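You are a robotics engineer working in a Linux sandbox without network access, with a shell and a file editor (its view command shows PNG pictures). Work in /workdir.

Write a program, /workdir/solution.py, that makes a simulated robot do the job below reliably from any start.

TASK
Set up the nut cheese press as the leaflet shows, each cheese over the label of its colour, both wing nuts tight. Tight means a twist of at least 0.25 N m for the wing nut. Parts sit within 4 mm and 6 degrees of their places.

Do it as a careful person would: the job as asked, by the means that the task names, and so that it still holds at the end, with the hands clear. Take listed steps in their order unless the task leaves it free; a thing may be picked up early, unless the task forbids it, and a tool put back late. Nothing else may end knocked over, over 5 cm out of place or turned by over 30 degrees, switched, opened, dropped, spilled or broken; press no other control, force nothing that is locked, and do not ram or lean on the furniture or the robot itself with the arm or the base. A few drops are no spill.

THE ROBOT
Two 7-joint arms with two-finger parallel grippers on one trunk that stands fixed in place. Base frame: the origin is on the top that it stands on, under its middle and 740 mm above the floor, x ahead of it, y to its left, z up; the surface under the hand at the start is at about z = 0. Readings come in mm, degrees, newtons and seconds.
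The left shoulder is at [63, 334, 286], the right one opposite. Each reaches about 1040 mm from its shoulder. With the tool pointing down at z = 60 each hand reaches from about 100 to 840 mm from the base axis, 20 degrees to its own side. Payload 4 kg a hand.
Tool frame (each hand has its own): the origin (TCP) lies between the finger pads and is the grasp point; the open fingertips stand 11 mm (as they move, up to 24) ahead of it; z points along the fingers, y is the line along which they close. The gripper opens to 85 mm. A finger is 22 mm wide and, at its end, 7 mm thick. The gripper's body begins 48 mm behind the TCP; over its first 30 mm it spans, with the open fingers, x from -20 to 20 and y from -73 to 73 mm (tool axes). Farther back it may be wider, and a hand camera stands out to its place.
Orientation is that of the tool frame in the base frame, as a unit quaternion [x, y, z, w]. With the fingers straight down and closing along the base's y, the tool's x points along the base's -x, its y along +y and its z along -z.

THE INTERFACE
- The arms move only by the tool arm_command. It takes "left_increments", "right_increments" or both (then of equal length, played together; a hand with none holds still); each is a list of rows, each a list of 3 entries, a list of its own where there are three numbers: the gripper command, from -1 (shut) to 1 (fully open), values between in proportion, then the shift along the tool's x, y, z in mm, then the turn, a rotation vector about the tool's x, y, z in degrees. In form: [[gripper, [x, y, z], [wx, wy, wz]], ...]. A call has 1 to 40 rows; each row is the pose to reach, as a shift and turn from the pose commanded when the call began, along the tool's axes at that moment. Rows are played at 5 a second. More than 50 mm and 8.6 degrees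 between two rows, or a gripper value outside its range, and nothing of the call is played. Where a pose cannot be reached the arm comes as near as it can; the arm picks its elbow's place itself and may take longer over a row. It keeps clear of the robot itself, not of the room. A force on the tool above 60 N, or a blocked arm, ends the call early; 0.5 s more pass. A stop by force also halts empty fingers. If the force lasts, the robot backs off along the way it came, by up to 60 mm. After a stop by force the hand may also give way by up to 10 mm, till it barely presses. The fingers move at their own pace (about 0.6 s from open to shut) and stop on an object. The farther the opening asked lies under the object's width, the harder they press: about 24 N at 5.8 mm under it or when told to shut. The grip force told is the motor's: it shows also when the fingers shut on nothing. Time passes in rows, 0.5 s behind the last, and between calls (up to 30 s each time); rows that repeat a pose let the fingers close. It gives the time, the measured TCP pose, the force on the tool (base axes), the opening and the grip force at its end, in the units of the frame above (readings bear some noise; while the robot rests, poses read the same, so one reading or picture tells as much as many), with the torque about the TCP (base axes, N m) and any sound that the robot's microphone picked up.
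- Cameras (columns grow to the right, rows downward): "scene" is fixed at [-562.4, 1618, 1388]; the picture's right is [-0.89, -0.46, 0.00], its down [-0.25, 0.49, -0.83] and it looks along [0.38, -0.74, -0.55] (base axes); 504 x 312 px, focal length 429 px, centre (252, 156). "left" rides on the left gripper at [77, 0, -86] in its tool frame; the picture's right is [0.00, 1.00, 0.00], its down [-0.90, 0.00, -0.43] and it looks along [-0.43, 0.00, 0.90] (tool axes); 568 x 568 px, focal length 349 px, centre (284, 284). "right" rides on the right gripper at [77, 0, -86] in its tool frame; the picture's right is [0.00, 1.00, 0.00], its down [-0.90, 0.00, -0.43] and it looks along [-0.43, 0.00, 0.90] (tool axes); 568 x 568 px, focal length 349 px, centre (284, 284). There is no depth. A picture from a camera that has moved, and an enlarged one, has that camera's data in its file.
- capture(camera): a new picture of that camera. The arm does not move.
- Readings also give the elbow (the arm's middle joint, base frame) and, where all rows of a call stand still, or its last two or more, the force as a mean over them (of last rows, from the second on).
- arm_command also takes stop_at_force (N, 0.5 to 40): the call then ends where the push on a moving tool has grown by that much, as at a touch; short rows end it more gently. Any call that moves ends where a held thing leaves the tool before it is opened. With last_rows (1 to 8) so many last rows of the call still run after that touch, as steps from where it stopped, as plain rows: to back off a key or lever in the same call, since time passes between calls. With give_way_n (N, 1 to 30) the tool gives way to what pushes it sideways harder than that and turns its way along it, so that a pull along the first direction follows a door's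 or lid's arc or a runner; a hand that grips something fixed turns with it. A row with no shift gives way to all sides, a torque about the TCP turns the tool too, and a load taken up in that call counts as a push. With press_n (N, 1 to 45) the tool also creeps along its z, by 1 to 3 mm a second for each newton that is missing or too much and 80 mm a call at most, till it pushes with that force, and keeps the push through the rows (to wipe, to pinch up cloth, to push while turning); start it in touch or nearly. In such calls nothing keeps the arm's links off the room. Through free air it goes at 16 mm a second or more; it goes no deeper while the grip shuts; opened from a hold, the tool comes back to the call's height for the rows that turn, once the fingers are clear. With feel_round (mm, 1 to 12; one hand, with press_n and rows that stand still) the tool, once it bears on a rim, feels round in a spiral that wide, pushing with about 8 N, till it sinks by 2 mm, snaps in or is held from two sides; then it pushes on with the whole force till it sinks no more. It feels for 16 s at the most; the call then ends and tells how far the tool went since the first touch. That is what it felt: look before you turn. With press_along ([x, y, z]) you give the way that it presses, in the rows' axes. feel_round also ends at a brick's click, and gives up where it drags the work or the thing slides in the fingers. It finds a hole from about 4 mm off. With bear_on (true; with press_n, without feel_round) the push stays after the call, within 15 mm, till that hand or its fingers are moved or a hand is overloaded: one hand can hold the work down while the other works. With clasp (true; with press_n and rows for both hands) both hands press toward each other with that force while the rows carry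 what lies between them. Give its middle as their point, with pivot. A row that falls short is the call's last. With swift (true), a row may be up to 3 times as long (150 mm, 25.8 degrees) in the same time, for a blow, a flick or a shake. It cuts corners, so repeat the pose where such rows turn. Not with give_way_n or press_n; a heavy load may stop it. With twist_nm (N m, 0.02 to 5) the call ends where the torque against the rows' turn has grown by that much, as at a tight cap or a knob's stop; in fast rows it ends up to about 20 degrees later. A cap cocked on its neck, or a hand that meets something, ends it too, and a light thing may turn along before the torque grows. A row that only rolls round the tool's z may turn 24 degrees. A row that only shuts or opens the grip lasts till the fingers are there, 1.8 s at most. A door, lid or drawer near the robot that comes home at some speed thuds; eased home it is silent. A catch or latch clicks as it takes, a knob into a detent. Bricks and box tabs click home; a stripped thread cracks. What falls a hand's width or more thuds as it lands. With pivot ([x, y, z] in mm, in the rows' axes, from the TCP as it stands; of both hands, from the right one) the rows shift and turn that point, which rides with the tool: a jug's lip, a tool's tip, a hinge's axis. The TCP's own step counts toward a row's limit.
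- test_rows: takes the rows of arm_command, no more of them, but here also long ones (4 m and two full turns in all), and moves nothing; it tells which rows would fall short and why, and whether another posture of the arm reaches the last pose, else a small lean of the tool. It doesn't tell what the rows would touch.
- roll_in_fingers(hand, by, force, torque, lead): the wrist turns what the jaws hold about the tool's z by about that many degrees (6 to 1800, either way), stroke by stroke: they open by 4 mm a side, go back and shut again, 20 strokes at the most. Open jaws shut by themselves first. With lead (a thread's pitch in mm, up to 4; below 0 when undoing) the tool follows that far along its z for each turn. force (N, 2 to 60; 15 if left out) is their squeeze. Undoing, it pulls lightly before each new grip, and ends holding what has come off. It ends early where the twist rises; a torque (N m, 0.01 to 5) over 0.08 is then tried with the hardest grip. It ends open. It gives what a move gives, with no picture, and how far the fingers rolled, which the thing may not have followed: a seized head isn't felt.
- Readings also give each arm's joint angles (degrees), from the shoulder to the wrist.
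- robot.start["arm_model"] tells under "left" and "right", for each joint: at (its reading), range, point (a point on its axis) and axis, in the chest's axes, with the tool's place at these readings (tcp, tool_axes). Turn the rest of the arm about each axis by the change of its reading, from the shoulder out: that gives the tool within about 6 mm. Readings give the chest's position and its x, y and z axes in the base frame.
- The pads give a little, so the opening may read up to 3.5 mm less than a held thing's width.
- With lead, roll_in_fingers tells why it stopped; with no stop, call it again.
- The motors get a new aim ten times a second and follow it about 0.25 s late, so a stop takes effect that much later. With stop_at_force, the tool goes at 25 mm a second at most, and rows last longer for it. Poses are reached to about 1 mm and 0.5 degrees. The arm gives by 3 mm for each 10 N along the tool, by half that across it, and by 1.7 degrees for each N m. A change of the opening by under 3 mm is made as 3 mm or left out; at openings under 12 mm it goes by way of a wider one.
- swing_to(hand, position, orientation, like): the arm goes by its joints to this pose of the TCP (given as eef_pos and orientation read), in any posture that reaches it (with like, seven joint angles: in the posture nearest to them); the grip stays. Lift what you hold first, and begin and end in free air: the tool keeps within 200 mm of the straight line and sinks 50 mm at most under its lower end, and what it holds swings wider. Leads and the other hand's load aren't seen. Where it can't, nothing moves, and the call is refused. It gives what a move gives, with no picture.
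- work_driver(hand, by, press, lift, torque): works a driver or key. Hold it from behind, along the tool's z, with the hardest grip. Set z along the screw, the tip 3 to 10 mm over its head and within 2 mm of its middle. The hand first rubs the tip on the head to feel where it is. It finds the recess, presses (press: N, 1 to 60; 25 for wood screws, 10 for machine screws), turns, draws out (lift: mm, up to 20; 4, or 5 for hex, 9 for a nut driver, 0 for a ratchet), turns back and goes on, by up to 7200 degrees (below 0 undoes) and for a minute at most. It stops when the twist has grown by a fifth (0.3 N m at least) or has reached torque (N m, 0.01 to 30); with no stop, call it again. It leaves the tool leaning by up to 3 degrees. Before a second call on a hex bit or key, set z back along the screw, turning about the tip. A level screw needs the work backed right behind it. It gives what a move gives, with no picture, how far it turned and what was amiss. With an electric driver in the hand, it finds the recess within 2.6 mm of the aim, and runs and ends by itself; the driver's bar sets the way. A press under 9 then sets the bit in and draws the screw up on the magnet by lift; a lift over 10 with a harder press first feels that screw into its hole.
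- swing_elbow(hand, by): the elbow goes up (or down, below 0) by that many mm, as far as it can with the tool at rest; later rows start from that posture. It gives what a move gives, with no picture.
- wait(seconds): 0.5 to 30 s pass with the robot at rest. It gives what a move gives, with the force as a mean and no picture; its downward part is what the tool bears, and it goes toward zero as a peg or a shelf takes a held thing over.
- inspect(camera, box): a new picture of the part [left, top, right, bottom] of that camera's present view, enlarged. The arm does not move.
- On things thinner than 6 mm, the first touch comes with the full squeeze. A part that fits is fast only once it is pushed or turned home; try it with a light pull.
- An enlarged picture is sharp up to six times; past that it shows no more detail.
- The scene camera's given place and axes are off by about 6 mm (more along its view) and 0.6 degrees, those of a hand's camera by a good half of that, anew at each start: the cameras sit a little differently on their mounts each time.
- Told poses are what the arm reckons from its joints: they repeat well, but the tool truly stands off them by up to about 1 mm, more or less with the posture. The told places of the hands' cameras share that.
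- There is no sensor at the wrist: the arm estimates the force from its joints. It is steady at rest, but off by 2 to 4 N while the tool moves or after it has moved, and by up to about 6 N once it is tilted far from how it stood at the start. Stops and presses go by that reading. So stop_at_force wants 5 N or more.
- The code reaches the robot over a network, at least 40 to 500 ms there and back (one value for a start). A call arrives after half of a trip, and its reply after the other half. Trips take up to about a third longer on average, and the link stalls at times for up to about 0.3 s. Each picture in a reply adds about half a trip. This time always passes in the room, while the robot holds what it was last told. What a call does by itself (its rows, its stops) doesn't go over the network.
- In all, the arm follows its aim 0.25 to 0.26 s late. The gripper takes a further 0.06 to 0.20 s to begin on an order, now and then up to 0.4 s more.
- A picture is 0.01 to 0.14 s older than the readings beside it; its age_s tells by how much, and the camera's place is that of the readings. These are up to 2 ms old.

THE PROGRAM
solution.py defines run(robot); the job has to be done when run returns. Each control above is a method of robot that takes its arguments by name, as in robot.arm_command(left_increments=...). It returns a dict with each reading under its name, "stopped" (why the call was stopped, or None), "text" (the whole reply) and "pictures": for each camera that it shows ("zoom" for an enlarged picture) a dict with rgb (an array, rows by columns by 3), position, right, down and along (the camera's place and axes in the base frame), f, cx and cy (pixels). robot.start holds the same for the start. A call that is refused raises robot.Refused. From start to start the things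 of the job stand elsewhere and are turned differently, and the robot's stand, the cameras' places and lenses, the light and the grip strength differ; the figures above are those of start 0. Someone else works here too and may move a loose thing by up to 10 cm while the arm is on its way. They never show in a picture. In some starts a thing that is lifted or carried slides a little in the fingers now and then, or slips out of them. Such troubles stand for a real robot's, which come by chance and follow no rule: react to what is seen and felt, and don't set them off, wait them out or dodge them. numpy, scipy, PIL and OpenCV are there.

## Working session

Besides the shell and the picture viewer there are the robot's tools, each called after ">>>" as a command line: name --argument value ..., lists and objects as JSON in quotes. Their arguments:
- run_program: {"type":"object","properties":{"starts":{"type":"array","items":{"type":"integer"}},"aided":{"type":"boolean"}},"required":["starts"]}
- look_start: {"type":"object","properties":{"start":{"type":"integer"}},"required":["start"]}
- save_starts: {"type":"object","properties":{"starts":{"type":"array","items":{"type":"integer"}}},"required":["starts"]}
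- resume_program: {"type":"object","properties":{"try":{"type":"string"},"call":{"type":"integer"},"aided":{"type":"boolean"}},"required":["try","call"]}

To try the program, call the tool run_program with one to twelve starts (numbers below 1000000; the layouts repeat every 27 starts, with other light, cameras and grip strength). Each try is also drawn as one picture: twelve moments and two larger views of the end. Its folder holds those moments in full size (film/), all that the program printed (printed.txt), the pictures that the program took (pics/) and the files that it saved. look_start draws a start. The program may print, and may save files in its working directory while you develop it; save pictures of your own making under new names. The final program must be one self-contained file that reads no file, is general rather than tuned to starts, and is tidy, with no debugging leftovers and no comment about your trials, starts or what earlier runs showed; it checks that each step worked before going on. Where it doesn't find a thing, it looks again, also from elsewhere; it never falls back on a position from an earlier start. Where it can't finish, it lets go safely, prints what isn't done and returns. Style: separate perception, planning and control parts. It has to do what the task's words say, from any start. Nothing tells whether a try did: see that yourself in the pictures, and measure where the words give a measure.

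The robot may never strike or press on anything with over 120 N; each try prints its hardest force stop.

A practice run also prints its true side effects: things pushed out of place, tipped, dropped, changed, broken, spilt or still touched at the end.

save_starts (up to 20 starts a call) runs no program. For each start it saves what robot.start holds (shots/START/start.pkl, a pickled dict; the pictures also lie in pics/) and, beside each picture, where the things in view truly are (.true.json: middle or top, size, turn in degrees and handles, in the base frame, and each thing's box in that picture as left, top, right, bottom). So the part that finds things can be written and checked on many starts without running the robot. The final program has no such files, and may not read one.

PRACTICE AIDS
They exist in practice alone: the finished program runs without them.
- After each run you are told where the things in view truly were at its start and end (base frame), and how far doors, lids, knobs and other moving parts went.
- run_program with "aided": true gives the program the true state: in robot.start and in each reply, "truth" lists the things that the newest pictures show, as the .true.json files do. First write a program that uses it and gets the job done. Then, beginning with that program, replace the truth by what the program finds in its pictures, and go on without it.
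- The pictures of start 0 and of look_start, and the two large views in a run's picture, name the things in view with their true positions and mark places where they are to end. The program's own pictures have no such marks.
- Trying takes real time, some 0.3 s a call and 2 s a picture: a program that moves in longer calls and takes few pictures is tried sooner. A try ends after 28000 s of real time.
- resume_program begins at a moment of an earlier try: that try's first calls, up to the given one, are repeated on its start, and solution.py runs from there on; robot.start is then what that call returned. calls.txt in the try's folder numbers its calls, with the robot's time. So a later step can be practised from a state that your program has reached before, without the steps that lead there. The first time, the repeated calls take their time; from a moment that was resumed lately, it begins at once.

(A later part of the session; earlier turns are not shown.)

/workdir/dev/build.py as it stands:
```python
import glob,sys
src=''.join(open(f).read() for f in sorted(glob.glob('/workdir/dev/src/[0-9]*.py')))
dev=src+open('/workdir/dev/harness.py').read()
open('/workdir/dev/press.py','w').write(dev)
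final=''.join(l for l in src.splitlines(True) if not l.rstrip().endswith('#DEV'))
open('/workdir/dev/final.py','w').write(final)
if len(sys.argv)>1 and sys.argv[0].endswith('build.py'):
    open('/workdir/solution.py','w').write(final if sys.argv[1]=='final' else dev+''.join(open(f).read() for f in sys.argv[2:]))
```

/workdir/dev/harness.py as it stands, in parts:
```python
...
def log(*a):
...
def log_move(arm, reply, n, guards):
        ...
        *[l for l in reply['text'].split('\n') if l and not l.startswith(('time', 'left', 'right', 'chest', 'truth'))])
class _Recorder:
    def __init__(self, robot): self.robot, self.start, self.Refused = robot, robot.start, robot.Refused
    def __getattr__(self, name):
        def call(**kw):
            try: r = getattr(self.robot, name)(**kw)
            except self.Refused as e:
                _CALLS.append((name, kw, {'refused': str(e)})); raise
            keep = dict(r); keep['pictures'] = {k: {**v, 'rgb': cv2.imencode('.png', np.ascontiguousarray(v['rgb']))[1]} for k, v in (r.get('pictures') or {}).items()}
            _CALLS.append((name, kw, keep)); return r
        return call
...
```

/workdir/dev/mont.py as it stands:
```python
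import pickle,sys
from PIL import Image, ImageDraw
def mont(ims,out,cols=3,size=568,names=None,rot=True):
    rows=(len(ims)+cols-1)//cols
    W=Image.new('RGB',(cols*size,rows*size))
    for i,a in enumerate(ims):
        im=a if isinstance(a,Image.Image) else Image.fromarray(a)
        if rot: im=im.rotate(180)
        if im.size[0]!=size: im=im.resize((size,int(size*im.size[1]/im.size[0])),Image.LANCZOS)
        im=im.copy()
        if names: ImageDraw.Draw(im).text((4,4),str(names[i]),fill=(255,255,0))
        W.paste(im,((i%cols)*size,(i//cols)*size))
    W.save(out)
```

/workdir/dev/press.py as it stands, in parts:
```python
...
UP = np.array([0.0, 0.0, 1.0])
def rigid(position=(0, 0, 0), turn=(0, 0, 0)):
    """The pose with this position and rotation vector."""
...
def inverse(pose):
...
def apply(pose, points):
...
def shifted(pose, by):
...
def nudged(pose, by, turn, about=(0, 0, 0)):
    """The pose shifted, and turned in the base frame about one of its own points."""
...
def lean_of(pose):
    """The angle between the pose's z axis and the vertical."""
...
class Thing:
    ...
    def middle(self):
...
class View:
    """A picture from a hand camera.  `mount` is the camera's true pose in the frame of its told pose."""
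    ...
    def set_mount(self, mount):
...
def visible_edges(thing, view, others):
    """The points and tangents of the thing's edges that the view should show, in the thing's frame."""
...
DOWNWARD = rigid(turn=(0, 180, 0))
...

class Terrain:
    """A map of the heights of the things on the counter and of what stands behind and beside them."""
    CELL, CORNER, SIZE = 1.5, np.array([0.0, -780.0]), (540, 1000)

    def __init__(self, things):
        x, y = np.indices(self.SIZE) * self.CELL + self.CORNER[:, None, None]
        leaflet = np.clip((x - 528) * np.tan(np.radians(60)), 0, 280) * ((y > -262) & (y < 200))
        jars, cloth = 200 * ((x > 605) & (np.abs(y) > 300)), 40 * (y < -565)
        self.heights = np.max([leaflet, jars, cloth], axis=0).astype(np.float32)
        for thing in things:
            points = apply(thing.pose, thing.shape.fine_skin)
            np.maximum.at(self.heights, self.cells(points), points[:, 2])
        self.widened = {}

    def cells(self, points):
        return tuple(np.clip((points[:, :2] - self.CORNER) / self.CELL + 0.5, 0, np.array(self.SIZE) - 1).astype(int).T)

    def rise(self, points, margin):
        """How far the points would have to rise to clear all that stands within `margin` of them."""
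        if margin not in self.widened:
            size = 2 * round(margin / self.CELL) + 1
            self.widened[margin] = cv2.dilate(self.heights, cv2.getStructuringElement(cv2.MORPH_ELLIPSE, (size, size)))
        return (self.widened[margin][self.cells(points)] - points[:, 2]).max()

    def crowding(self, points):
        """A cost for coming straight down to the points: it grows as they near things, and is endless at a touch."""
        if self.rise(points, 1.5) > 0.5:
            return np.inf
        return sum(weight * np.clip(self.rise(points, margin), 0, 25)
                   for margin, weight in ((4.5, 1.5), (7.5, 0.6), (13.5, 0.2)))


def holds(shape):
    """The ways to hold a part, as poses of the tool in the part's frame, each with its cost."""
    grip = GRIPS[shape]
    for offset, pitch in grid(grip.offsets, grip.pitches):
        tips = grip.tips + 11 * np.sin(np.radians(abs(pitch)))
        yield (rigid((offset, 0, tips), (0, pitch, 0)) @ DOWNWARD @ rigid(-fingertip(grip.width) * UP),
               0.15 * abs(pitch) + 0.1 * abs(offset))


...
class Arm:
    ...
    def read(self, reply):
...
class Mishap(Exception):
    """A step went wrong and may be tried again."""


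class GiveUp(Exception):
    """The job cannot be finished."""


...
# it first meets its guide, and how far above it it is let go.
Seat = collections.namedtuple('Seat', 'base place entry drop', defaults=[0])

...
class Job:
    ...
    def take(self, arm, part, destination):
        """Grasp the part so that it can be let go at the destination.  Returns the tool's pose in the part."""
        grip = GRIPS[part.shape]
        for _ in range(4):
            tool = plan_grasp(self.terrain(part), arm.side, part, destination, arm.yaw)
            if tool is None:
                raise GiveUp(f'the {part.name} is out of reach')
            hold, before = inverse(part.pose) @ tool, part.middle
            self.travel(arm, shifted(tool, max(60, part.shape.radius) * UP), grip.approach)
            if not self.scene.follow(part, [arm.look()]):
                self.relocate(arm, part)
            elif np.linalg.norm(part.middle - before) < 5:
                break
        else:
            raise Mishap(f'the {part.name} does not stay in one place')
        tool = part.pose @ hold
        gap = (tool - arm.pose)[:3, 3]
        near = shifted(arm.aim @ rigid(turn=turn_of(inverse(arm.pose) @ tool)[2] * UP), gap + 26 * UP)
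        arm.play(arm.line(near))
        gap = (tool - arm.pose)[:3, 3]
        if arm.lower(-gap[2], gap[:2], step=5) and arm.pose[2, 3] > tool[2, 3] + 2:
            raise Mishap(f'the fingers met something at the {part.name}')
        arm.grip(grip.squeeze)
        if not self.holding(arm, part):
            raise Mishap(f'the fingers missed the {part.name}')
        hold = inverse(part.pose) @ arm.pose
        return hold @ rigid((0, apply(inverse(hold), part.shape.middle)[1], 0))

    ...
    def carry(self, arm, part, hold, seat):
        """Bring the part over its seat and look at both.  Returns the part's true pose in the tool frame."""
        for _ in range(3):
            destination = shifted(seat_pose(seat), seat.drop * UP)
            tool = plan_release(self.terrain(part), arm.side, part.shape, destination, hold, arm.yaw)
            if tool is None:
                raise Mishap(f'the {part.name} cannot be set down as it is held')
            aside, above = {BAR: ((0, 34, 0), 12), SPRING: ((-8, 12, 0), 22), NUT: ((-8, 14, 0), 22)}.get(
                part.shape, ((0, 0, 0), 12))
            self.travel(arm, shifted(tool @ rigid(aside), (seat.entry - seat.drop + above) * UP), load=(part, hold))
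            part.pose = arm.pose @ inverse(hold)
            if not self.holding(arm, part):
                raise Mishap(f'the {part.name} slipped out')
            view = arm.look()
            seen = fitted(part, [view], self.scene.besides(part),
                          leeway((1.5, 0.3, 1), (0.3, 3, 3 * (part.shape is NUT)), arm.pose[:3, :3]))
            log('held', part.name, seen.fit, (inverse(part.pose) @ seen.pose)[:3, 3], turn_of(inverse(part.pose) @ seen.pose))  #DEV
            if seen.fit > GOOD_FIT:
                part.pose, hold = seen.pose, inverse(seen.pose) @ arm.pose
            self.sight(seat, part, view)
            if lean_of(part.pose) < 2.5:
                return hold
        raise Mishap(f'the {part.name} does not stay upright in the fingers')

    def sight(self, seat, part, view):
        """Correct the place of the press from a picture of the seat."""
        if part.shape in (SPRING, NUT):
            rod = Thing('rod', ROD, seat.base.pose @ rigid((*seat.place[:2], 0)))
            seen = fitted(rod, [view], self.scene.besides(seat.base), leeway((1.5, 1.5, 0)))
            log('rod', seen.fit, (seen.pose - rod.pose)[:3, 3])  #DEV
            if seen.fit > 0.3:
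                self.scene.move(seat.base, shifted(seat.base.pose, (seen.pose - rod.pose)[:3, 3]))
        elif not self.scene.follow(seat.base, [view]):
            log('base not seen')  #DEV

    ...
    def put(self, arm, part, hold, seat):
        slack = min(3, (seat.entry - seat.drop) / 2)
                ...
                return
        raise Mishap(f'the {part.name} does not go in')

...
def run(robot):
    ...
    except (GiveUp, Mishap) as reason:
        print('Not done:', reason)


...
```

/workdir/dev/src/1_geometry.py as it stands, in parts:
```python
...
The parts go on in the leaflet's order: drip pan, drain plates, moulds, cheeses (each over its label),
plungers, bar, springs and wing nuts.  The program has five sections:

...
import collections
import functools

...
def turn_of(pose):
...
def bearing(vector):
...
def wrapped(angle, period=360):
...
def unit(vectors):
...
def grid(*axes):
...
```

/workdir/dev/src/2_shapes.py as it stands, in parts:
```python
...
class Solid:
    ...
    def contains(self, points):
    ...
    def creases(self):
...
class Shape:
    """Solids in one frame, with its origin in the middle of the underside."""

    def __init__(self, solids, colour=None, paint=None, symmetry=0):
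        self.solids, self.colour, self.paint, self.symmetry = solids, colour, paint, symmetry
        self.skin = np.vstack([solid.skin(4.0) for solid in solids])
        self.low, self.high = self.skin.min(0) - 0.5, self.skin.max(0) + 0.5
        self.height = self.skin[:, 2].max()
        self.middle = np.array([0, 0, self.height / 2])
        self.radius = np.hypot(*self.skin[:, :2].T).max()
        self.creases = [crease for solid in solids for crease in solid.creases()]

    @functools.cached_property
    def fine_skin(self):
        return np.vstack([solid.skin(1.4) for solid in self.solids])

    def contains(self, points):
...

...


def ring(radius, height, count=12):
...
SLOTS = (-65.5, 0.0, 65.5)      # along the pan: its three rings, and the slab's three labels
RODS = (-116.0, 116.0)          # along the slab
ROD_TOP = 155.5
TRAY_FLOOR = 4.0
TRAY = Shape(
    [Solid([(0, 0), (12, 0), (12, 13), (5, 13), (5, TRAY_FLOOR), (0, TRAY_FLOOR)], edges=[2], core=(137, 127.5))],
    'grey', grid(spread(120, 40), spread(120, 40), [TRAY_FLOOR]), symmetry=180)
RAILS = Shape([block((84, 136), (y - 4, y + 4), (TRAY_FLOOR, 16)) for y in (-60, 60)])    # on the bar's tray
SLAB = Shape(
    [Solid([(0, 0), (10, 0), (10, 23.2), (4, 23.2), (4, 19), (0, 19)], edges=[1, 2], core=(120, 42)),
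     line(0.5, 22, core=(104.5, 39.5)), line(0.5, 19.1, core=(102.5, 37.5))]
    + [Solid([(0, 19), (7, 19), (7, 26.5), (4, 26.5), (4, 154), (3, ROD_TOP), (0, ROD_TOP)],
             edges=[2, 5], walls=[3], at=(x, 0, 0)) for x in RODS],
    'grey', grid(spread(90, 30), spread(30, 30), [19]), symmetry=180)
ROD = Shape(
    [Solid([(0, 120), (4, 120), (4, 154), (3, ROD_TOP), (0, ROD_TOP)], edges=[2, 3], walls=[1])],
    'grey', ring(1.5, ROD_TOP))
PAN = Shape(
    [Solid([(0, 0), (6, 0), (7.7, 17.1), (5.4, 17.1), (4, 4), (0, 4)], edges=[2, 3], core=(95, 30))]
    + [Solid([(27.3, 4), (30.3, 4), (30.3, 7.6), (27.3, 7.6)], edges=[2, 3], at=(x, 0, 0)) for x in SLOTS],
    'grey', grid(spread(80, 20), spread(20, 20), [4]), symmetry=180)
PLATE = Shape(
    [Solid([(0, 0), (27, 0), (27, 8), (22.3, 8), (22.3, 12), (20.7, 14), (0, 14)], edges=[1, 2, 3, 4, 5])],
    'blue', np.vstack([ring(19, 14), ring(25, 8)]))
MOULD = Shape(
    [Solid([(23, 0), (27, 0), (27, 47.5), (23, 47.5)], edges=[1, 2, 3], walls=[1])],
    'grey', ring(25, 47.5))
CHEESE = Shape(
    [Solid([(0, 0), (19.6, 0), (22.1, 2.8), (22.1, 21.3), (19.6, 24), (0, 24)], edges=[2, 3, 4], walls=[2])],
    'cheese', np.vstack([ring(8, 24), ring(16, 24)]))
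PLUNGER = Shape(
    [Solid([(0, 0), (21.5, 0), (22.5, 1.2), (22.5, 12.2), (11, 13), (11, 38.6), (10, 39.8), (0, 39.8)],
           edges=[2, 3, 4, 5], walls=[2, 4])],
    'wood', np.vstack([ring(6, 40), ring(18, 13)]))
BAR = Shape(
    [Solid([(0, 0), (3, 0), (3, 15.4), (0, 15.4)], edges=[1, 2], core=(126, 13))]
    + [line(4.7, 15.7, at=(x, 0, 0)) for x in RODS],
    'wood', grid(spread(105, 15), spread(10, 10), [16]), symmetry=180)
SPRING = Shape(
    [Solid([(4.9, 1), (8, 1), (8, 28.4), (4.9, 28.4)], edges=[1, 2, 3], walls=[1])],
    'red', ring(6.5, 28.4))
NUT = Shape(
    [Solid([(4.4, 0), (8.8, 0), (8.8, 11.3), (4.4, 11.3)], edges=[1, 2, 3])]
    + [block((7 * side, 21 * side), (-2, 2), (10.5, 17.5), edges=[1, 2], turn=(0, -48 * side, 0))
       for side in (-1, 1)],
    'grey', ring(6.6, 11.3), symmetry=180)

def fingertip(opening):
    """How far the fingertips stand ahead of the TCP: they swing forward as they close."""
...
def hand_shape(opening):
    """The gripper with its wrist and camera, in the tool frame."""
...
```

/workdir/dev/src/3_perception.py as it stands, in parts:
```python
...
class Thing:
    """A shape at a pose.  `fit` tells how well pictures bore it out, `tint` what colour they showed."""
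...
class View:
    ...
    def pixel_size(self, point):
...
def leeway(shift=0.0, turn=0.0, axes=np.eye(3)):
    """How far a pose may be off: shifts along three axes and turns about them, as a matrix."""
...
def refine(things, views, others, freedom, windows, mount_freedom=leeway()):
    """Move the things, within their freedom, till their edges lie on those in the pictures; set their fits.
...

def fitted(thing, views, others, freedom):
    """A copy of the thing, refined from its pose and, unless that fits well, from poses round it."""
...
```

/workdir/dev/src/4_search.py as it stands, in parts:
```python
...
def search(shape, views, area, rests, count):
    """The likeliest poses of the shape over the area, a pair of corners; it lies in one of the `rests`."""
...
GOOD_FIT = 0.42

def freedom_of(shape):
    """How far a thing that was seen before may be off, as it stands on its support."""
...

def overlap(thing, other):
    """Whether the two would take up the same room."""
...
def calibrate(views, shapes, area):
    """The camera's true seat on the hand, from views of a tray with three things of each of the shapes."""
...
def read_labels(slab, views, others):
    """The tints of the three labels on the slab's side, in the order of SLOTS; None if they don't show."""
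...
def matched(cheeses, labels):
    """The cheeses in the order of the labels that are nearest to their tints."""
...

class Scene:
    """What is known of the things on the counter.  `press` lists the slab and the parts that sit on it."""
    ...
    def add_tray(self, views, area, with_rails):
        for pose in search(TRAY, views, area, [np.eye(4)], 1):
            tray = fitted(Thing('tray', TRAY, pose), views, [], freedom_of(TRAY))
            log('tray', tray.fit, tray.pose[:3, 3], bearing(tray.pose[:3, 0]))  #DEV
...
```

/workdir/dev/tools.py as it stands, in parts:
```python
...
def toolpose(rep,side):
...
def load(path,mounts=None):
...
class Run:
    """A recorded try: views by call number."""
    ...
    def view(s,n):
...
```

```bash
cd /workdir && cp -r dev/src dev/src_009 && python - <<'EOF'
import re
def sub(path,a,b,cnt=1):
    s=open(path).read(); assert a in s,(path,a); open(path,'w').write(s.replace(a,b,cnt))
S='dev/src/2_shapes.py'
sub(S,'''    """Solids in one frame, with its origin in the middle of the underside."""

    def __init__(self, solids, colour=None, paint=None, symmetry=0):
        self.solids, self.colour, self.paint, self.symmetry = solids, colour, paint, symmetry
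''','''    """Solids in one frame, with its origin in the middle of the underside.

    `paint` are points that show its colour, `symmetry` is the turn after which it looks the same (0 if it is
    round), and `falls` are the rolls in which it can lie when it has tipped over.
    """

    def __init__(self, solids, colour=None, paint=None, symmetry=0, falls=()):
        self.solids, self.colour, self.paint, self.symmetry = solids, colour, paint, symmetry
''')
sub(S,'''        self.creases = [crease for solid in solids for crease in solid.creases()]
''','''        self.creases = [crease for solid in solids for crease in solid.creases()]
        rolled = [rigid(turn=(roll, 0, 0)) @ rigid(-self.middle) for roll in (0, *falls)]
        self.rests = [shifted(pose, -apply(pose, self.skin)[:, 2].min() * UP) for pose in rolled]
''')
sub(S,"np.vstack([ring(19, 14), ring(25, 8)]))","np.vstack([ring(19, 14), ring(25, 8), ring(21, 0)]), falls=[180])")
sub(S,"'grey', ring(25, 47.5))","'grey', ring(25, 47.5), falls=[90])")
sub(S,"np.vstack([ring(8, 24), ring(16, 24)]))","np.vstack([ring(8, 24), ring(16, 24), ring(22.1, 12)]), falls=[90])")
sub(S,'''(11, 13), (11, 38.6), (10, 39.8), (0, 39.8)],
           edges=[2, 3, 4, 5], walls=[2, 4])],
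    'wood', np.vstack([ring(6, 40), ring(18, 13)]))''','''(11, 13), (11, 38.2), (10.2, 39.6), (0, 39.6)],
           edges=[2, 3, 4, 6], walls=[2, 4])],
    'wood', np.vstack([ring(6, 40), ring(18, 13), ring(11, 25)]), falls=[90, 113])''')
sub(S,"'red', ring(6.5, 28.4))","'red', ring(6.5, 28.4), falls=[90])")
sub(S,"'grey', ring(6.6, 11.3), symmetry=180)","'grey', ring(6.6, 11.3), symmetry=180, falls=[90])")

P='dev/src/3_perception.py'
s=open(P).read()
s=s[:s.index('def fitted(')]+'''def fitted(thing, views, others, freedom, guesses=None):
    """A copy of the thing, refined from its pose and, unless that fits well, from other guesses.

    A guess is a shift and a turn; left out, they are the steps to the bounds of the freedom.
    """
    if guesses is None:
        guesses = [sign * step for step in freedom.T if step.any() for sign in (1, -1)]
    window = max(3, 2 / min(view.pixel_size(thing.middle) for view in views))
    best = None
    for step in [np.zeros(6), *guesses]:
        trial = Thing(thing.name, thing.shape, nudged(thing.pose, *np.reshape(step, (2, 3)), thing.shape.middle))
        refine([trial], views, others, freedom, np.geomspace(window, 1.5, 4))
        refine([trial], views, others, freedom / 3, (1.2, 1))
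        if best is None or trial.fit > best.fit + 0.02:
            best = trial
        if best.fit > 0.7 and thing.shape is not BAR:
            break
    return best


def as_held(part, view, others):
    """The part as the picture shows it between the fingers, where it may have slid down or swung."""
    axes = view.hand.pose[:3, :3]
    guesses = [(0, 0, -slide, *pitch * axes[:, 1]) for pitch in (0, 7, -7) for slide in (0, 3.5, 7, 10.5)]
    freedom = leeway((0.8, 0.15, 1.5), (0, 1, 3 * (part.shape is NUT)), axes)
    return fitted(part, [view], others, freedom, guesses[1:])
'''
open(P,'w').write(s)
EOF
cat > /tmp/a5.py <<'EOF'
import sys,time; sys.path.insert(0,'/workdir/dev')
from tools import *
NAME={PLATE:'plate',MOULD:'mould',CHEESE:'nut cheese',PLUNGER:'plunger',PAN:'pan'}
LN={'drain plate':PLATE,'mould':MOULD,'cheese':CHEESE,'plunger':PLUNGER,'drip pan':PAN}
for s in (3,10):
    R=Run('009_start%d'%s)
    for l in R.log:
        m=re.match(r'#(\d+) held ([a-z ]+) ',l)
        if not m: continue
        n=int(m[1]); sh=LN[m[2]]; v=R.view(n); T=v.hand.pose
        tr=[t for t in v.truth if NAME[sh] in t['name'] and np.hypot(*(np.array(t['centre'][:2])-T[:2,3]))<20]
        tr=max(tr,key=lambda t:t['centre'][2])
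        # nominal: upright, on the tool's axis
        h={PLATE:31.2,MOULD:46.9,CHEESE:36.2,PLUNGER:46.7,PAN:25.6}[sh]
        if lean_of(T)<176.5: pose=rigid((*tr['centre'][:2],tr['centre'][2]-sh.height/2)); pose=shifted(pose,-T[:3,1]*apply(inverse(T),pose[:3,3]+sh.middle)[1]); pose=pose@rigid(turn=90*UP)
        else: pose=T@rigid((0,0,h))@DOWNWARD
        t=Thing('',sh,pose); t0=time.time(); seen=as_held(t,v,[])
        print(s,n,m[2],'%.2f'%seen.fit,'moved',T[:3,:3].T@(seen.middle-t.middle),'lean %.1f'%lean_of(seen.pose),tr['tilt'],'err',seen.middle-tr['centre'],'%.1fs'%(time.time()-t0))
EOF
python /tmp/a5.py
```

```text
3 27 drip pan 0.70 moved [ 0.16 -0.2   0.61] lean 0.4 0 err [-0.21  0.22 -0.59] 1.2s
3 39 drain plate 0.59 moved [ 0.61 -0.25  0.17] lean 1.1 0 err [-0.15 -0.59  0.84] 0.6s
3 50 drain plate 0.67 moved [-0.51 -0.04 -0.79] lean 0.7 0 err [0.48 0.36 0.39] 0.6s
3 61 drain plate 0.63 moved [-0.77 -0.3  -0.03] lean 0.4 0 err [ 0.32 -0.07 -0.27] 0.6s
3 72 mould 0.78 moved [ 0.73 -0.38 -0.01] lean 0.3 0 err [-0.22  0.33 -0.24] 0.2s
3 76 mould 0.79 moved [ 0.91 -0.41  5.81] lean 0.2 0 err [-0.02 -0.4   0.24] 0.2s
3 82 mould 0.81 moved [ 0.44 -0.38  6.11] lean 2.1 2 err [ 0.57 -0.15 -0.02] 0.2s
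3 93 mould 0.78 moved [-0.07 -0.31  0.78] lean 0.1 0 err [ 0.09 -0.16 -0.78] 0.2s
3 104 mould 0.74 moved [ 0.46 -0.27  0.13] lean 0.1 0 err [ 0.14 -0.4  -0.23] 0.2s
3 116 cheese 0.49 moved [0.53 0.39 0.48] lean 0.4 0 err [ 0.71 -0.02 -0.53] 0.5s
3 127 cheese 0.61 moved [ 0.53  0.43 -0.03] lean 0.5 0 err [ 0.85 -0.42 -0.08] 0.5s
3 138 cheese 0.53 moved [-0.82  0.2   0.71] lean 0.6 0 err [-0.11 -0.95 -0.53] 0.5s
3 149 plunger 0.65 moved [-0.42  0.38  4.44] lean 1.0 0 err [ 0.57 -0.42 -0.75] 0.6s
3 151 plunger 0.63 moved [-0.96  0.23  5.34] lean 1.1 2 err [-0.28 -1.14 -1.28] 0.6s
3 162 plunger 0.63 moved [0.54 0.43 9.05] lean 0.7 1 err [ 0.11 -0.63 -0.75] 0.6s
3 166 plunger 0.66 moved [0.51 0.46 9.24] lean 0.2 1 err [ 0.14 -0.87 -0.14] 0.6s
3 171 plunger 0.65 moved [0.34 0.53 9.24] lean 0.5 0 err [-0.02 -0.85 -0.64] 0.6s
10 26 drip pan 0.59 moved [0.68 0.05 0.38] lean 0.1 0 err [ 0.94  0.72 -0.32] 1.1s
10 37 drain plate 0.65 moved [0.26 0.08 0.41] lean 0.6 0 err [ 0.05  0.49 -0.81] 0.6s
10 41 drain plate 0.61 moved [ 0.59 -0.27  0.06] lean 1.0 1 err [-0.07  0.53 -0.15] 0.6s
10 44 drain plate 0.63 moved [-0.69 -0.04  0.61] lean 0.8 2 err [ 0.48  0.43 -0.66] 0.6s
10 49 drain plate 0.64 moved [ 0.77  0.15 -0.2 ] lean 1.4 2 err [ 0.47  0.4  -0.51] 0.6s
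10 60 drain plate 0.64 moved [-0.78  0.13  0.94] lean 1.1 0 err [ 0.59  0.03 -0.03] 0.6s
10 71 drain plate 0.64 moved [-0.41 -0.16 -0.09] lean 1.3 0 err [ 0.8   0.52 -0.31] 0.6s
10 82 mould 0.75 moved [-1.23  0.49  0.77] lean 0.1 0 err [ 0.95  0.69 -0.88] 0.2s
10 93 mould 0.72 moved [-0.89  0.56  0.79] lean 0.2 0 err [ 0.93  0.29 -0.95] 0.2s
10 104 mould 0.65 moved [-0.55  0.45  0.22] lean 0.3 0 err [-0.07  0.64 -0.1 ] 0.5s
10 116 cheese 0.61 moved [-1.14  0.05  0.75] lean 0.1 0 err [-0.38 -1.33 -0.63] 0.6s
```

```bash
cd /workdir && python - <<'EOF'
def sub(path,a,b,cnt=1):
    s=open(path).read(); assert a in s,(path,a); open(path,'w').write(s.replace(a,b,cnt))
S='dev/src/2_shapes.py'
sub(S,"ring(22.1, 12)]), falls","ring(12, 0)]), falls")
sub(S,"ring(11, 25)]), falls","ring(12, 0)]), falls")
P='dev/src/4_search.py'
s=open(P).read()
a=s.index('def freedom_of'); b=s.index('def overlap')
s=s[:a]+'''def freedom_of(thing):
    """How far a thing that was seen before may be off, as it rests on its support."""
    shows_turn = thing.shape.symmetry or 20 < lean_of(thing.pose) < 160
    return leeway((2.5, 2.5, 0), (0, 0, 250 / thing.shape.radius if shows_turn else 0))


def settled(guess, views, others, freedom):
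    """The guess fitted again and again, as long as its fit grows."""
    best = fitted(guess, views, others, freedom)
    for _ in range(2):
        if 0.25 < best.fit < 0.6:
            best = max(best, fitted(best, views, others, freedom), key=lambda thing: thing.fit)
    return best


'''+s[b:]
s=s.replace("fitted(Thing('tray', TRAY, pose), views, [], freedom_of(TRAY))","fitted(tray, views, [], freedom_of(tray))")
a=s.index('class Scene:')
s=s[:a]+'''class Terrain:
    """A map of the heights of the things on the counter and of what stands behind and beside them."""
    CELL, CORNER, SIZE = 1.5, np.array([0.0, -780.0]), (540, 1000)

    def __init__(self, things):
        x, y = np.indices(self.SIZE) * self.CELL + self.CORNER[:, None, None]
        leaflet = np.clip((x - 528) * np.tan(np.radians(60)), 0, 280) * ((y > -262) & (y < 200))
        jars, cloth = 200 * ((x > 605) & (np.abs(y) > 300)), 40 * (y < -565)
        self.heights = np.max([leaflet, jars, cloth], axis=0).astype(np.float32)
        for thing in things:
            points = apply(thing.pose, thing.shape.fine_skin)
            np.maximum.at(self.heights, self.cells(points), points[:, 2])
        self.widened = {}

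    def cells(self, points):
        return tuple(np.clip((points[:, :2] - self.CORNER) / self.CELL + 0.5, 0, np.array(self.SIZE) - 1).astype(int).T)

    def rise(self, points, margin):
        """How far the points would have to rise to clear all that stands within `margin` of them."""
        if margin not in self.widened:
            size = 2 * round(margin / self.CELL) + 1
            self.widened[margin] = cv2.dilate(self.heights, cv2.getStructuringElement(cv2.MORPH_ELLIPSE, (size, size)))
        return (self.widened[margin][self.cells(points)] - points[:, 2]).max()


class Scene:
    """What is known of the things on the counter.  `press` lists the slab and the parts that sit on it."""

    def __init__(self):
        self.fixtures, self.things, self.press = [], [], []

    def all(self, shape):
        return [thing for thing in self.things if thing.shape is shape]

    def besides(self, *things):
        return [other for other in self.things if other not in things]

    def terrain(self, *without):
        return Terrain(self.fixtures + self.besides(*without))

    def floor_at(self, point):
        on_tray = any(thing.shape is TRAY and thing.contains([[*point[:2], 2]])[0] for thing in self.fixtures)
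        return TRAY_FLOOR if on_tray else 0.0

    def add_tray(self, views, area, with_rails):
        for pose in search(TRAY, views, area, [np.eye(4)], 1):
            tray = Thing('tray', TRAY, pose)
            tray = settled(tray, views, [], freedom_of(tray))
            log('tray', tray.fit, tray.pose[:3, 3], bearing(tray.pose[:3, 0]))  #DEV
            self.fixtures.append(tray)
            if with_rails:
                facing_away = rigid(tray.pose[:3, 3], wrapped(bearing(tray.pose[:3, 0]), 180) * UP)
                self.fixtures.append(Thing('rails', RAILS, facing_away))

    def find(self, name, shape, count, views, area, others):
        """Up to `count` things of the shape that stand upright in the area, clear of the others."""
        heights = (4, 12, 20) if shape is BAR else (0,) if shape is SLAB else (TRAY_FLOOR,)
        found = []
        for pose in search(shape, views, area, [rigid(height * UP) for height in heights], count + 6):
            guess = Thing(name, shape, pose)
            if sum(thing.fit > 0.58 for thing in found) == count or any(overlap(guess, t) for t in others):
                continue
            if shape is BAR:
                trial = settled(guess, views, others, leeway((4, 4, 4), (18, 4, 2), pose[:3, :3]))
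            else:
                pose[2, 3] = self.floor_at(pose[:3, 3])
                trial = settled(guess, views, others, freedom_of(guess))
            log('find', name, trial.fit, trial.pose[:3, 3], turn_of(trial.pose))  #DEV
            rivals = [thing for thing in found if overlap(trial, thing)]
            if trial.fit > max([GOOD_FIT] + [rival.fit for rival in rivals]):
                found = [thing for thing in found if thing not in rivals] + [trial]
        return sorted(found, key=lambda thing: -thing.fit)[:count]

    def find_fallen(self, name, shape, views, area, others):
        """A list of the one thing of the shape, if any, that lies in the area: upright, askew or tipped over,
        on the counter or on other things."""
        terrain = Terrain(self.fixtures + others)
        solid = [other for other in others if not (other.shape is PAN and other in self.press)]
        tops = {round(apply(part.pose, part.shape.height * UP)[2]) for part in self.press[1:]}
        found = []
        for levels in ([2], [12, 23, *tops]):
            for rest in shape.rests:
                for pose in search(shape, views, area, [shifted(rest, level * UP) for level in levels], 6):
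                    guess = Thing(name, shape, pose)
                    if any(overlap(guess, other) for other in solid):
                        continue
                    trial = fitted(guess, views, others, leeway(3, 9))
                    rise = terrain.rise(apply(trial.pose, shape.skin), 0)
                    level = Thing(name, shape, shifted(pose, terrain.rise(apply(pose, shape.skin), 0) * UP))
                    level = fitted(level, views, others, freedom_of(level))
                    log('fallen', name, levels[0], trial.fit, trial.middle, lean_of(trial.pose), rise, 'level', level.fit, level.middle)  #DEV
                    found += [level, trial] if -5 < rise < 12 and trial.fit > level.fit + 0.04 else [level]
                    if found[-1].fit > 0.65:
                        return found[-1:]
        return sorted((thing for thing in found if thing.fit > GOOD_FIT), key=lambda thing: thing.fit)[-1:]

    def discover(self, name, shape, count, views, area, thorough):
        """Add things of the shape till there are `count`; tell whether there are."""
        if len(self.all(shape)) < count:
            self.things += self.find(name, shape, count - len(self.all(shape)), views, area, self.things)
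        for _ in range(thorough * (count - len(self.all(shape)))):
            self.things += self.find_fallen(name, shape, views, area, self.things)
        return len(self.all(shape)) == count

    def move(self, thing, pose):
        """Set a thing's pose; the press moves as a whole."""
        motion = pose @ inverse(thing.pose)
        for other in self.press if thing in self.press else [thing]:
            other.pose = motion @ other.pose

    def follow(self, thing, views):
        """Correct the pose of a thing that is about where it was; tell whether it is."""
        seen = fitted(thing, views, self.besides(thing), freedom_of(thing))
        log('follow', thing.name, seen.fit, seen.pose[:3, 3], seen.pose[:3, 3] - thing.pose[:3, 3], truth_gap(seen))  #DEV
        if seen.fit > GOOD_FIT:
            self.move(thing, seen.pose)
        return seen.fit > GOOD_FIT

    def strays(self, view):
        """The things that the view should show plainly, but doesn't."""
        strays = []
        for thing in self.besides(*self.press[1:]):
            others, ghost = self.besides(thing), Thing(thing.name, thing.shape, thing.pose)
            shown, whole = len(visible_edges(thing, view, others)[0]), len(thing.shape.edges(1000 * UP)[0])
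            if shown > 0.4 * whole and thing.shape.radius > 20 * view.pixel_size(thing.middle):
                refine([ghost], [view], others, freedom_of(thing), (4, 2.5, 1.5, 1))
                if ghost.fit < 0.3 and fitted(thing, [view], others, freedom_of(thing)).fit < 0.3:
                    strays.append(thing)
                    log('stray', thing.name, ghost.fit, shown / whole, truth_gap(thing))  #DEV
        return strays

    def seek(self, thing, views, area):
        """Find a thing anew in the area; tell whether it is there."""
        if thing in self.press:
            found = self.find(thing.name, thing.shape, 1, views, area, self.besides(*self.press))
        else:
            found = self.find_fallen(thing.name, thing.shape, views, area, self.besides(thing))
        for seen in found:
            log('sought', thing.name, seen.fit, seen.middle, lean_of(seen.pose), truth_gap(seen))  #DEV
            turned_round = thing.shape.symmetry and seen.pose[:3, 0] @ thing.pose[:3, 0] < 0
            self.move(thing, seen.pose @ rigid(turn=180 * bool(turned_round) * UP))
        return bool(found)

    def sits(self, part, pose, views):
        """Whether the views show the part at this pose."""
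        seen = fitted(Thing(part.name, part.shape, pose), views, self.besides(part), leeway(1.5, (1.5, 1.5, 1)))
        off = (seen.pose - pose)[:3, 3]
        log('check', part.name, seen.fit, off, lean_of(seen.pose), truth_gap(seen))  #DEV
        return seen.fit > GOOD_FIT and np.hypot(*off[:2]) < 3.5 and abs(off[2]) < 2.8 and lean_of(seen.pose) < 5
'''
open(P,'w').write(s)
EOF
cat > dev/src/5_planning.py <<'EOF'


# ====================================================================================== planning

SHOULDERS = {'left': np.array([60.0, 330.0, 286.0]), 'right': np.array([60.0, -330.0, 286.0])}
UPPER_ARM, FOREARM, WRIST = 420.0, 314.0, 309.5
DOWNWARD = rigid(turn=(0, 180, 0))
CLEARANCE = 14.0
MARGINS = (1.5, 4.5, 7.5, 13.5)

# How a part is held: its width there; the openings to come down with, to let go with and to ask for when
# squeezing; and, best first, the heights of the fingertips on it and the tool's offsets along it and pitches.
Grip = collections.namedtuple('Grip', 'width approach release squeeze tips offsets pitches spin', defaults=[0])
PITCHES = (0, 6, -6, 12, -12, 18)
GRIPS = {
    PAN: Grip(76, 85, 85, 71, (5.5, 10), (0, 12, -12), PITCHES[:3]),
    PLATE: Grip(44.6, 56, 50, 40, (8.6,), (0,), (0,)),
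    MOULD: Grip(53, 66, 60, 48, (20, 28), (0,), PITCHES),
    CHEESE: Grip(43.5, 58, 50, 40.3, (7.5, 12), (0,), PITCHES),
    PLUNGER: Grip(22, 36, 32, 17.5, (20.5,), (0,), PITCHES),
    BAR: Grip(32, 50, 44, 0, (2.5, 7), (0, 15, -15), (0,)),
    SPRING: Grip(16.4, 30, 26, 12.5, (6, 14), (0,), PITCHES[:5]),
    NUT: Grip(17.6, 34, 52, 0, (2.4,), (0,), (0,)),
}


def tipped(part):
    return lean_of(part.pose) > 35


def grip_for(part):
    """How to take the part; one that has tipped over is taken at a slant, so that the wrist can stand it up."""
    grip = GRIPS[part.shape]
    if tipped(part):
        grip = grip._replace(offsets=(0, 3, -3), pitches=(45, -45, 33, -33, 57, -57))
        if part.shape is NUT:
            grip = grip._replace(width=41, approach=54, squeeze=36, tips=(4, 8), spin=90)
    return grip


def hand_pose(stance):
    """The tool's pose for a stance: x, y, z, yaw, and the lean as a turn about x and y."""
    return rigid(stance[:3], (*stance[4:], 0)) @ rigid(turn=stance[3] * UP) @ DOWNWARD


def wrist_from_shoulder(pose, side):
    return pose[:3, 3] - WRIST * pose[:3, 2] - SHOULDERS[side]


def stance_of(pose, side):
    """The stance for a pose, its yaw counted within the one turn that the last joint can make."""
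    lean = unit(np.cross(pose[:3, 2], UP)) * (180 - lean_of(pose))
    yaw = bearing((rigid(turn=-lean) @ pose @ DOWNWARD)[:3, 0])
    azimuth = bearing(wrist_from_shoulder(pose, side))
    return np.array([*pose[:3, 3], azimuth + (yaw - azimuth) % 360, *lean[:2]])


def wrist_turn(pose, side):
    """The tool's yaw as the last joint sees it, from 0 to 360."""
    return stance_of(pose, side)[3] - bearing(wrist_from_shoulder(pose, side))


def within_reach(pose, side, spare=0):
    """Whether the arm reaches the pose with its elbow up and in front, and its wrist's joints well within range."""
    wrist = wrist_from_shoulder(pose, side)
    distance = np.linalg.norm(wrist)
    if not 260 + spare < distance < 715 - spare:
        return False
    elevation = (np.arcsin(wrist[2] / distance)
                 + np.arccos((UPPER_ARM ** 2 + distance ** 2 - FOREARM ** 2) / (2 * UPPER_ARM * distance)))
    elbow = UPPER_ARM * np.array([*np.cos(elevation) * unit(wrist[:2]), np.sin(elevation)])
    x, y, z = unit(wrist - elbow) @ pose[:3, :3]
    return (np.degrees(elevation) < 92 - spare and 12 < np.degrees(np.arccos(z)) < 114 - spare
            and max(abs(bearing((x, y))), abs(wrist_turn(pose, side) - 180)) < 165 - 2 * spare)


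def swivel_of(elbow, pose, side):
    """The angle by which the elbow stands out of the upright plane through shoulder and wrist."""
    axis = unit(wrist_from_shoulder(pose, side))
    across = unit(np.cross(UP, axis))
    elbow = elbow - SHOULDERS[side]
    return bearing((elbow @ np.cross(axis, across), elbow @ across))


@functools.lru_cache(maxsize=None)
def hand_points(opening):
    """The points of the hand's skin that can meet something from above."""
    points = hand_shape(opening).skin
    points = points[np.argsort(-points[:, 2])]
    _, lowest = np.unique(np.round(points / (3, 3, 12)), axis=0, return_index=True)
    return points[lowest]


def crowding(terrain, points):
    """A cost for coming straight down to the points: it grows as they near things, and is endless at a touch."""
    if terrain.rise(points, MARGINS[0]) > 0.5:
        return np.inf
    return sum(weight * np.clip(terrain.rise(points, margin), 0, 25)
               for margin, weight in zip(MARGINS[1:], (1.5, 0.6, 0.2)))


def holds(grip):
    """The ways to hold a part, as poses of the tool in the part's frame, each with its cost."""
    for tips, offset, pitch in grid(grip.tips, grip.offsets, grip.pitches):
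        place = rigid((offset, 0, tips + 11 * np.sin(np.radians(abs(pitch)))), (0, pitch, 0))
        yield (rigid(turn=grip.spin * UP) @ place @ DOWNWARD @ rigid(-fingertip(grip.width) * UP),
               0.5 * (tips - grip.tips[0]) + 0.1 * abs(offset) + 0.15 * abs(abs(pitch) - grip.pitches[0]))


def options(terrain, side, shape, pose, hold, openings):
    """The tool poses that give this hold on a part at this pose, as (cost, yaw, tool pose)."""
    points = np.vstack([hand_points(round(opening)) for opening in openings])
    tools = [pose @ rigid(turn=spin * UP) @ hold for spin in np.arange(0, 360, shape.symmetry or 15)]
    found = [(crowding(terrain, apply(tool, points)) + 0.1 * (180 - lean_of(tool)), stance_of(tool, side)[3], tool)
             for tool in tools
             if lean_of(tool) > 115 and within_reach(tool, side, 6) and within_reach(shifted(tool, 70 * UP), side, 6)]
    return [option for option in found if option[0] < np.inf]


def release_options(terrain, side, shape, grip, destination, hold):
    """As `options`, for letting go; a nut may point any way, and has room on top of its rod."""
    if shape is NUT and destination[2, 3] > ROD_TOP - 20:
        terrain = Terrain([])
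    return options(terrain, side, shape, destination, hold, (grip.width, grip.release))


def plan_grasp(terrain, side, part, destination, yaw):
    """The tool pose at which to take the part so that it can be let go at the destination; None if there is none."""
    best, grip = (np.inf, None), grip_for(part)
    for hold, effort in holds(grip):
        grasps = options(terrain, side, part.shape, part.pose, hold, (grip.width, grip.approach)) * (effort < best[0])
        releases = grasps and release_options(terrain, side, part.shape, grip, destination, hold)
        for cost, grasp_yaw, tool in grasps:
            for release_cost, release_yaw, _ in releases:
                total = effort + cost + release_cost + 0.02 * (abs(grasp_yaw - yaw) + abs(release_yaw - grasp_yaw))
                if total < best[0]:
                    best = total, tool
    log('grasp', part.name, best[0], best[1] is not None and stance_of(best[1], side))  #DEV
    return best[1]


def plan_release(terrain, side, shape, grip, destination, hold, yaw):
    """The tool pose at which to let go of a part that is held in this way; None if there is none."""
    return min(release_options(terrain, side, shape, grip, destination, hold),
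               key=lambda option: option[0] + 0.02 * abs(option[1] - yaw), default=[None])[-1]


def free_spots(terrain, part):
    """Upright poses for the part on level places with room round them, the nearest first."""
    places = grid(np.arange(240, 500, 25), np.arange(-500, 420, 25))
    for place in sorted(places, key=lambda place: np.linalg.norm(place - part.middle[:2])):
        points = apply(rigid((*place, 0), 90 * UP), part.shape.skin)
        floor = terrain.heights[terrain.cells(points)].min()
        if floor <= TRAY_FLOOR and terrain.rise(points * (1, 1, 0), 21) < floor + 0.5:
            yield rigid((*place, floor), 90 * UP)


def between(corners, shift, turn, ease=0):
    """Stances along the corners, at most `shift` and `turn` apart; with `ease` closer at the bends and ends."""
    corners = np.array(corners)
    steps = np.diff(corners, axis=0)
    turn /= 1 + np.abs(corners[:, 4:]).max() / 200
    lengths = np.maximum(np.linalg.norm(steps[:, :3], axis=1) / shift, np.linalg.norm(steps[:, 3:], axis=1) / turn)
    bends = np.linalg.norm(np.diff(np.pad(unit(steps[:, :3]), ((1, 1), (0, 0))), axis=0), axis=1)
    marks = np.concatenate([[0], np.cumsum(lengths + ease * (bends[:-1] + bends[1:]) / 2)])
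    places = np.linspace(0, marks[-1], max(1, int(np.ceil(marks[-1]))) + 1)[1:]
    return np.column_stack([np.interp(places, marks, values) for values in corners.T])


def clear_heights(terrain, stances, points, lowest):
    """Heights at which the points pass over the terrain at each of the stances, with one hump at the most."""
    index = np.arange(len(stances))
    heights = [stance[2] + CLEARANCE + terrain.rise(apply(hand_pose(stance), points), MARGINS[min(to_end, 3)])
               for stance, to_end in zip(stances, np.minimum(index, index[::-1]))]
    heights = np.maximum(heights, lowest)
    heights[[0, -1]] = np.maximum(heights, stances[:, 2])[[0, -1]]
    heights = (heights - 25 * np.maximum(np.abs(index - index[:, None]) - 1, 0)).max(1)
    return np.minimum(np.maximum.accumulate(heights), np.maximum.accumulate(heights[::-1])[::-1])


def detours(first, last):
    """Corners of ways from one stance to another: the straight one, and those by a lane nearer or farther out."""
    yield np.array([first, last])
    if np.linalg.norm((last - first)[:2]) > 100:
        for x, *parts in np.vstack([grid(np.arange(200, 490, 40), [part], [0.5, 0.8, 1]) for part in (0, 0.25, 0.5)]):
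            plan = np.array([first[:2], *[(x, first[1] + part * (last - first)[1]) for part in parts], last[:2]])
            done = np.concatenate([[0], np.cumsum(np.linalg.norm(np.diff(plan, axis=0), axis=1))])
            yield np.hstack([plan, first[2:] + np.outer(done / done[-1], (last - first)[2:])])


def plan_route(terrain, side, start, goal, points, loaded):
    """Tool poses from start to goal, round or over what is in the way.  A load is kept low, in case it should fall.

    `points` are those of the hand and its load, in the tool frame.
    """
    first, last = stance_of(start, side), stance_of(goal, side)
    best = np.inf, np.array([first, last])
    lowest = (min if loaded else max)(first[2], last[2])
    for corners in detours(first, last) if np.linalg.norm((last - first)[[0, 1, 3, 4, 5]]) > 5 else ():
        cost = np.linalg.norm(np.diff(corners[:, :2], axis=0), axis=1).sum()
        if cost + 20 < best[0]:
            stances = np.vstack([first, between(corners * (1, 1, 0, 1, 1, 1) + first * (0, 0, 1, 0, 0, 0), 12, 5)])
            stances[-1] = last
            stances[:, 2] = clear_heights(terrain, stances, points, lowest)
            cost += 2 * (stances[:, 2].max() - lowest) + 0.2 * loaded * (stances[:, 2] - lowest).sum()
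            if cost + 20 < best[0]:
                cost += 300 * sum(not within_reach(hand_pose(stance), side) for stance in stances[::2])
                best = min(best, (cost, stances), key=lambda route: route[0])
    path = [first]
    for stance in (*best[1], last):
        if np.abs(stance - path[-1]).max() > 0.1:
            path += list(between([path[-1], stance], 15, 8))
    return [hand_pose(stance) for stance in between(path + [last] * (len(path) < 2), 45, 8, ease=0.8)]


def viewpoints(terrain, side, point, height, yaw):
    """Two tool poses from which the camera looks down on the point from different sides."""
    poses = [hand_pose([*point[:2] - 25 * np.array([np.cos(np.radians(turn)), np.sin(np.radians(turn))]),
                        height, turn, 0, lean])
             for lean in (0, 12, -12) for turn in range(0, 360, 30)]
    poses = [shifted(pose, max(0, 20 + terrain.rise(apply(pose, hand_points(85)), 13.5)) * UP) for pose in poses]
    poses = [pose for pose in poses if within_reach(pose, side, 3)]
    chosen = []
    for away in (0, 120)[:len(poses)]:
        chosen.append(min(poses, key=lambda pose: abs(abs(stance_of(pose, side)[3] - yaw) - away)
                          - 2 * lean_of(pose) + pose[2, 3]))
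        yaw = stance_of(chosen[-1], side)[3]
    return chosen
EOF
cat > dev/src/6_control.py <<'EOF'


# ======================================================================================= control

class Arm:
    """One arm with its gripper and camera.

    `pose` is the tool's measured pose and `aim` the commanded one.  While a part is in the hand, `load` is
    that part, `grip` how it was taken and `hold` the tool's pose in its frame.
    """

    def __init__(self, robot, side):
        self.robot, self.side = robot, side
        self.mount, self.opening, self.aim = np.eye(4), 85.0, None
        self.load = self.grip = self.hold = None
        self.read(robot.start)

    def read(self, reply):
        def reading(name):
            return np.array(reply[f'{self.side}_{name}'], float)

        self.pose = rigid(reading('eef_pos'), Rotation.from_quat(reading('orientation')).as_rotvec(degrees=True))
        self.width, self.squeeze = float(reading('grip_width')), float(reading('gripper_force'))
        self.force, self.torque, self.elbow = reading('force'), reading('ft_torque'), reading('elbow')
        if self.aim is None or np.linalg.norm(turn_of(inverse(self.aim) @ self.pose)) > 1:
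            self.aim = self.pose.copy()
        elif reply.get('stopped') or np.linalg.norm((self.aim - self.pose)[:3, 3]) > 1.3:
            self.aim = shifted(self.aim, (self.pose - self.aim)[:3, 3])
        if self.load:
            self.load.pose = self.pose @ inverse(self.hold)

    @property
    def yaw(self):
        return stance_of(self.aim, self.side)[3]

    @property
    def holding(self):
        return self.load is not None and -3.5 < self.width - self.grip.width < 2.5 and self.squeeze > 1

    def play(self, poses, openings=None, **guards):
        """Move through the poses, a row each.  Returns why the move was stopped, or None."""
        openings = np.broadcast_to(self.opening if openings is None else openings, len(poses))
        for first in range(0, len(poses), 40):
            batch = list(zip(poses, openings))[first:first + 40]
            steps = [(inverse(self.aim) @ pose, opening) for pose, opening in batch]
            rows = [[float(opening / 42.5 - 1), step[:3, 3].tolist(), turn_of(step).tolist()]
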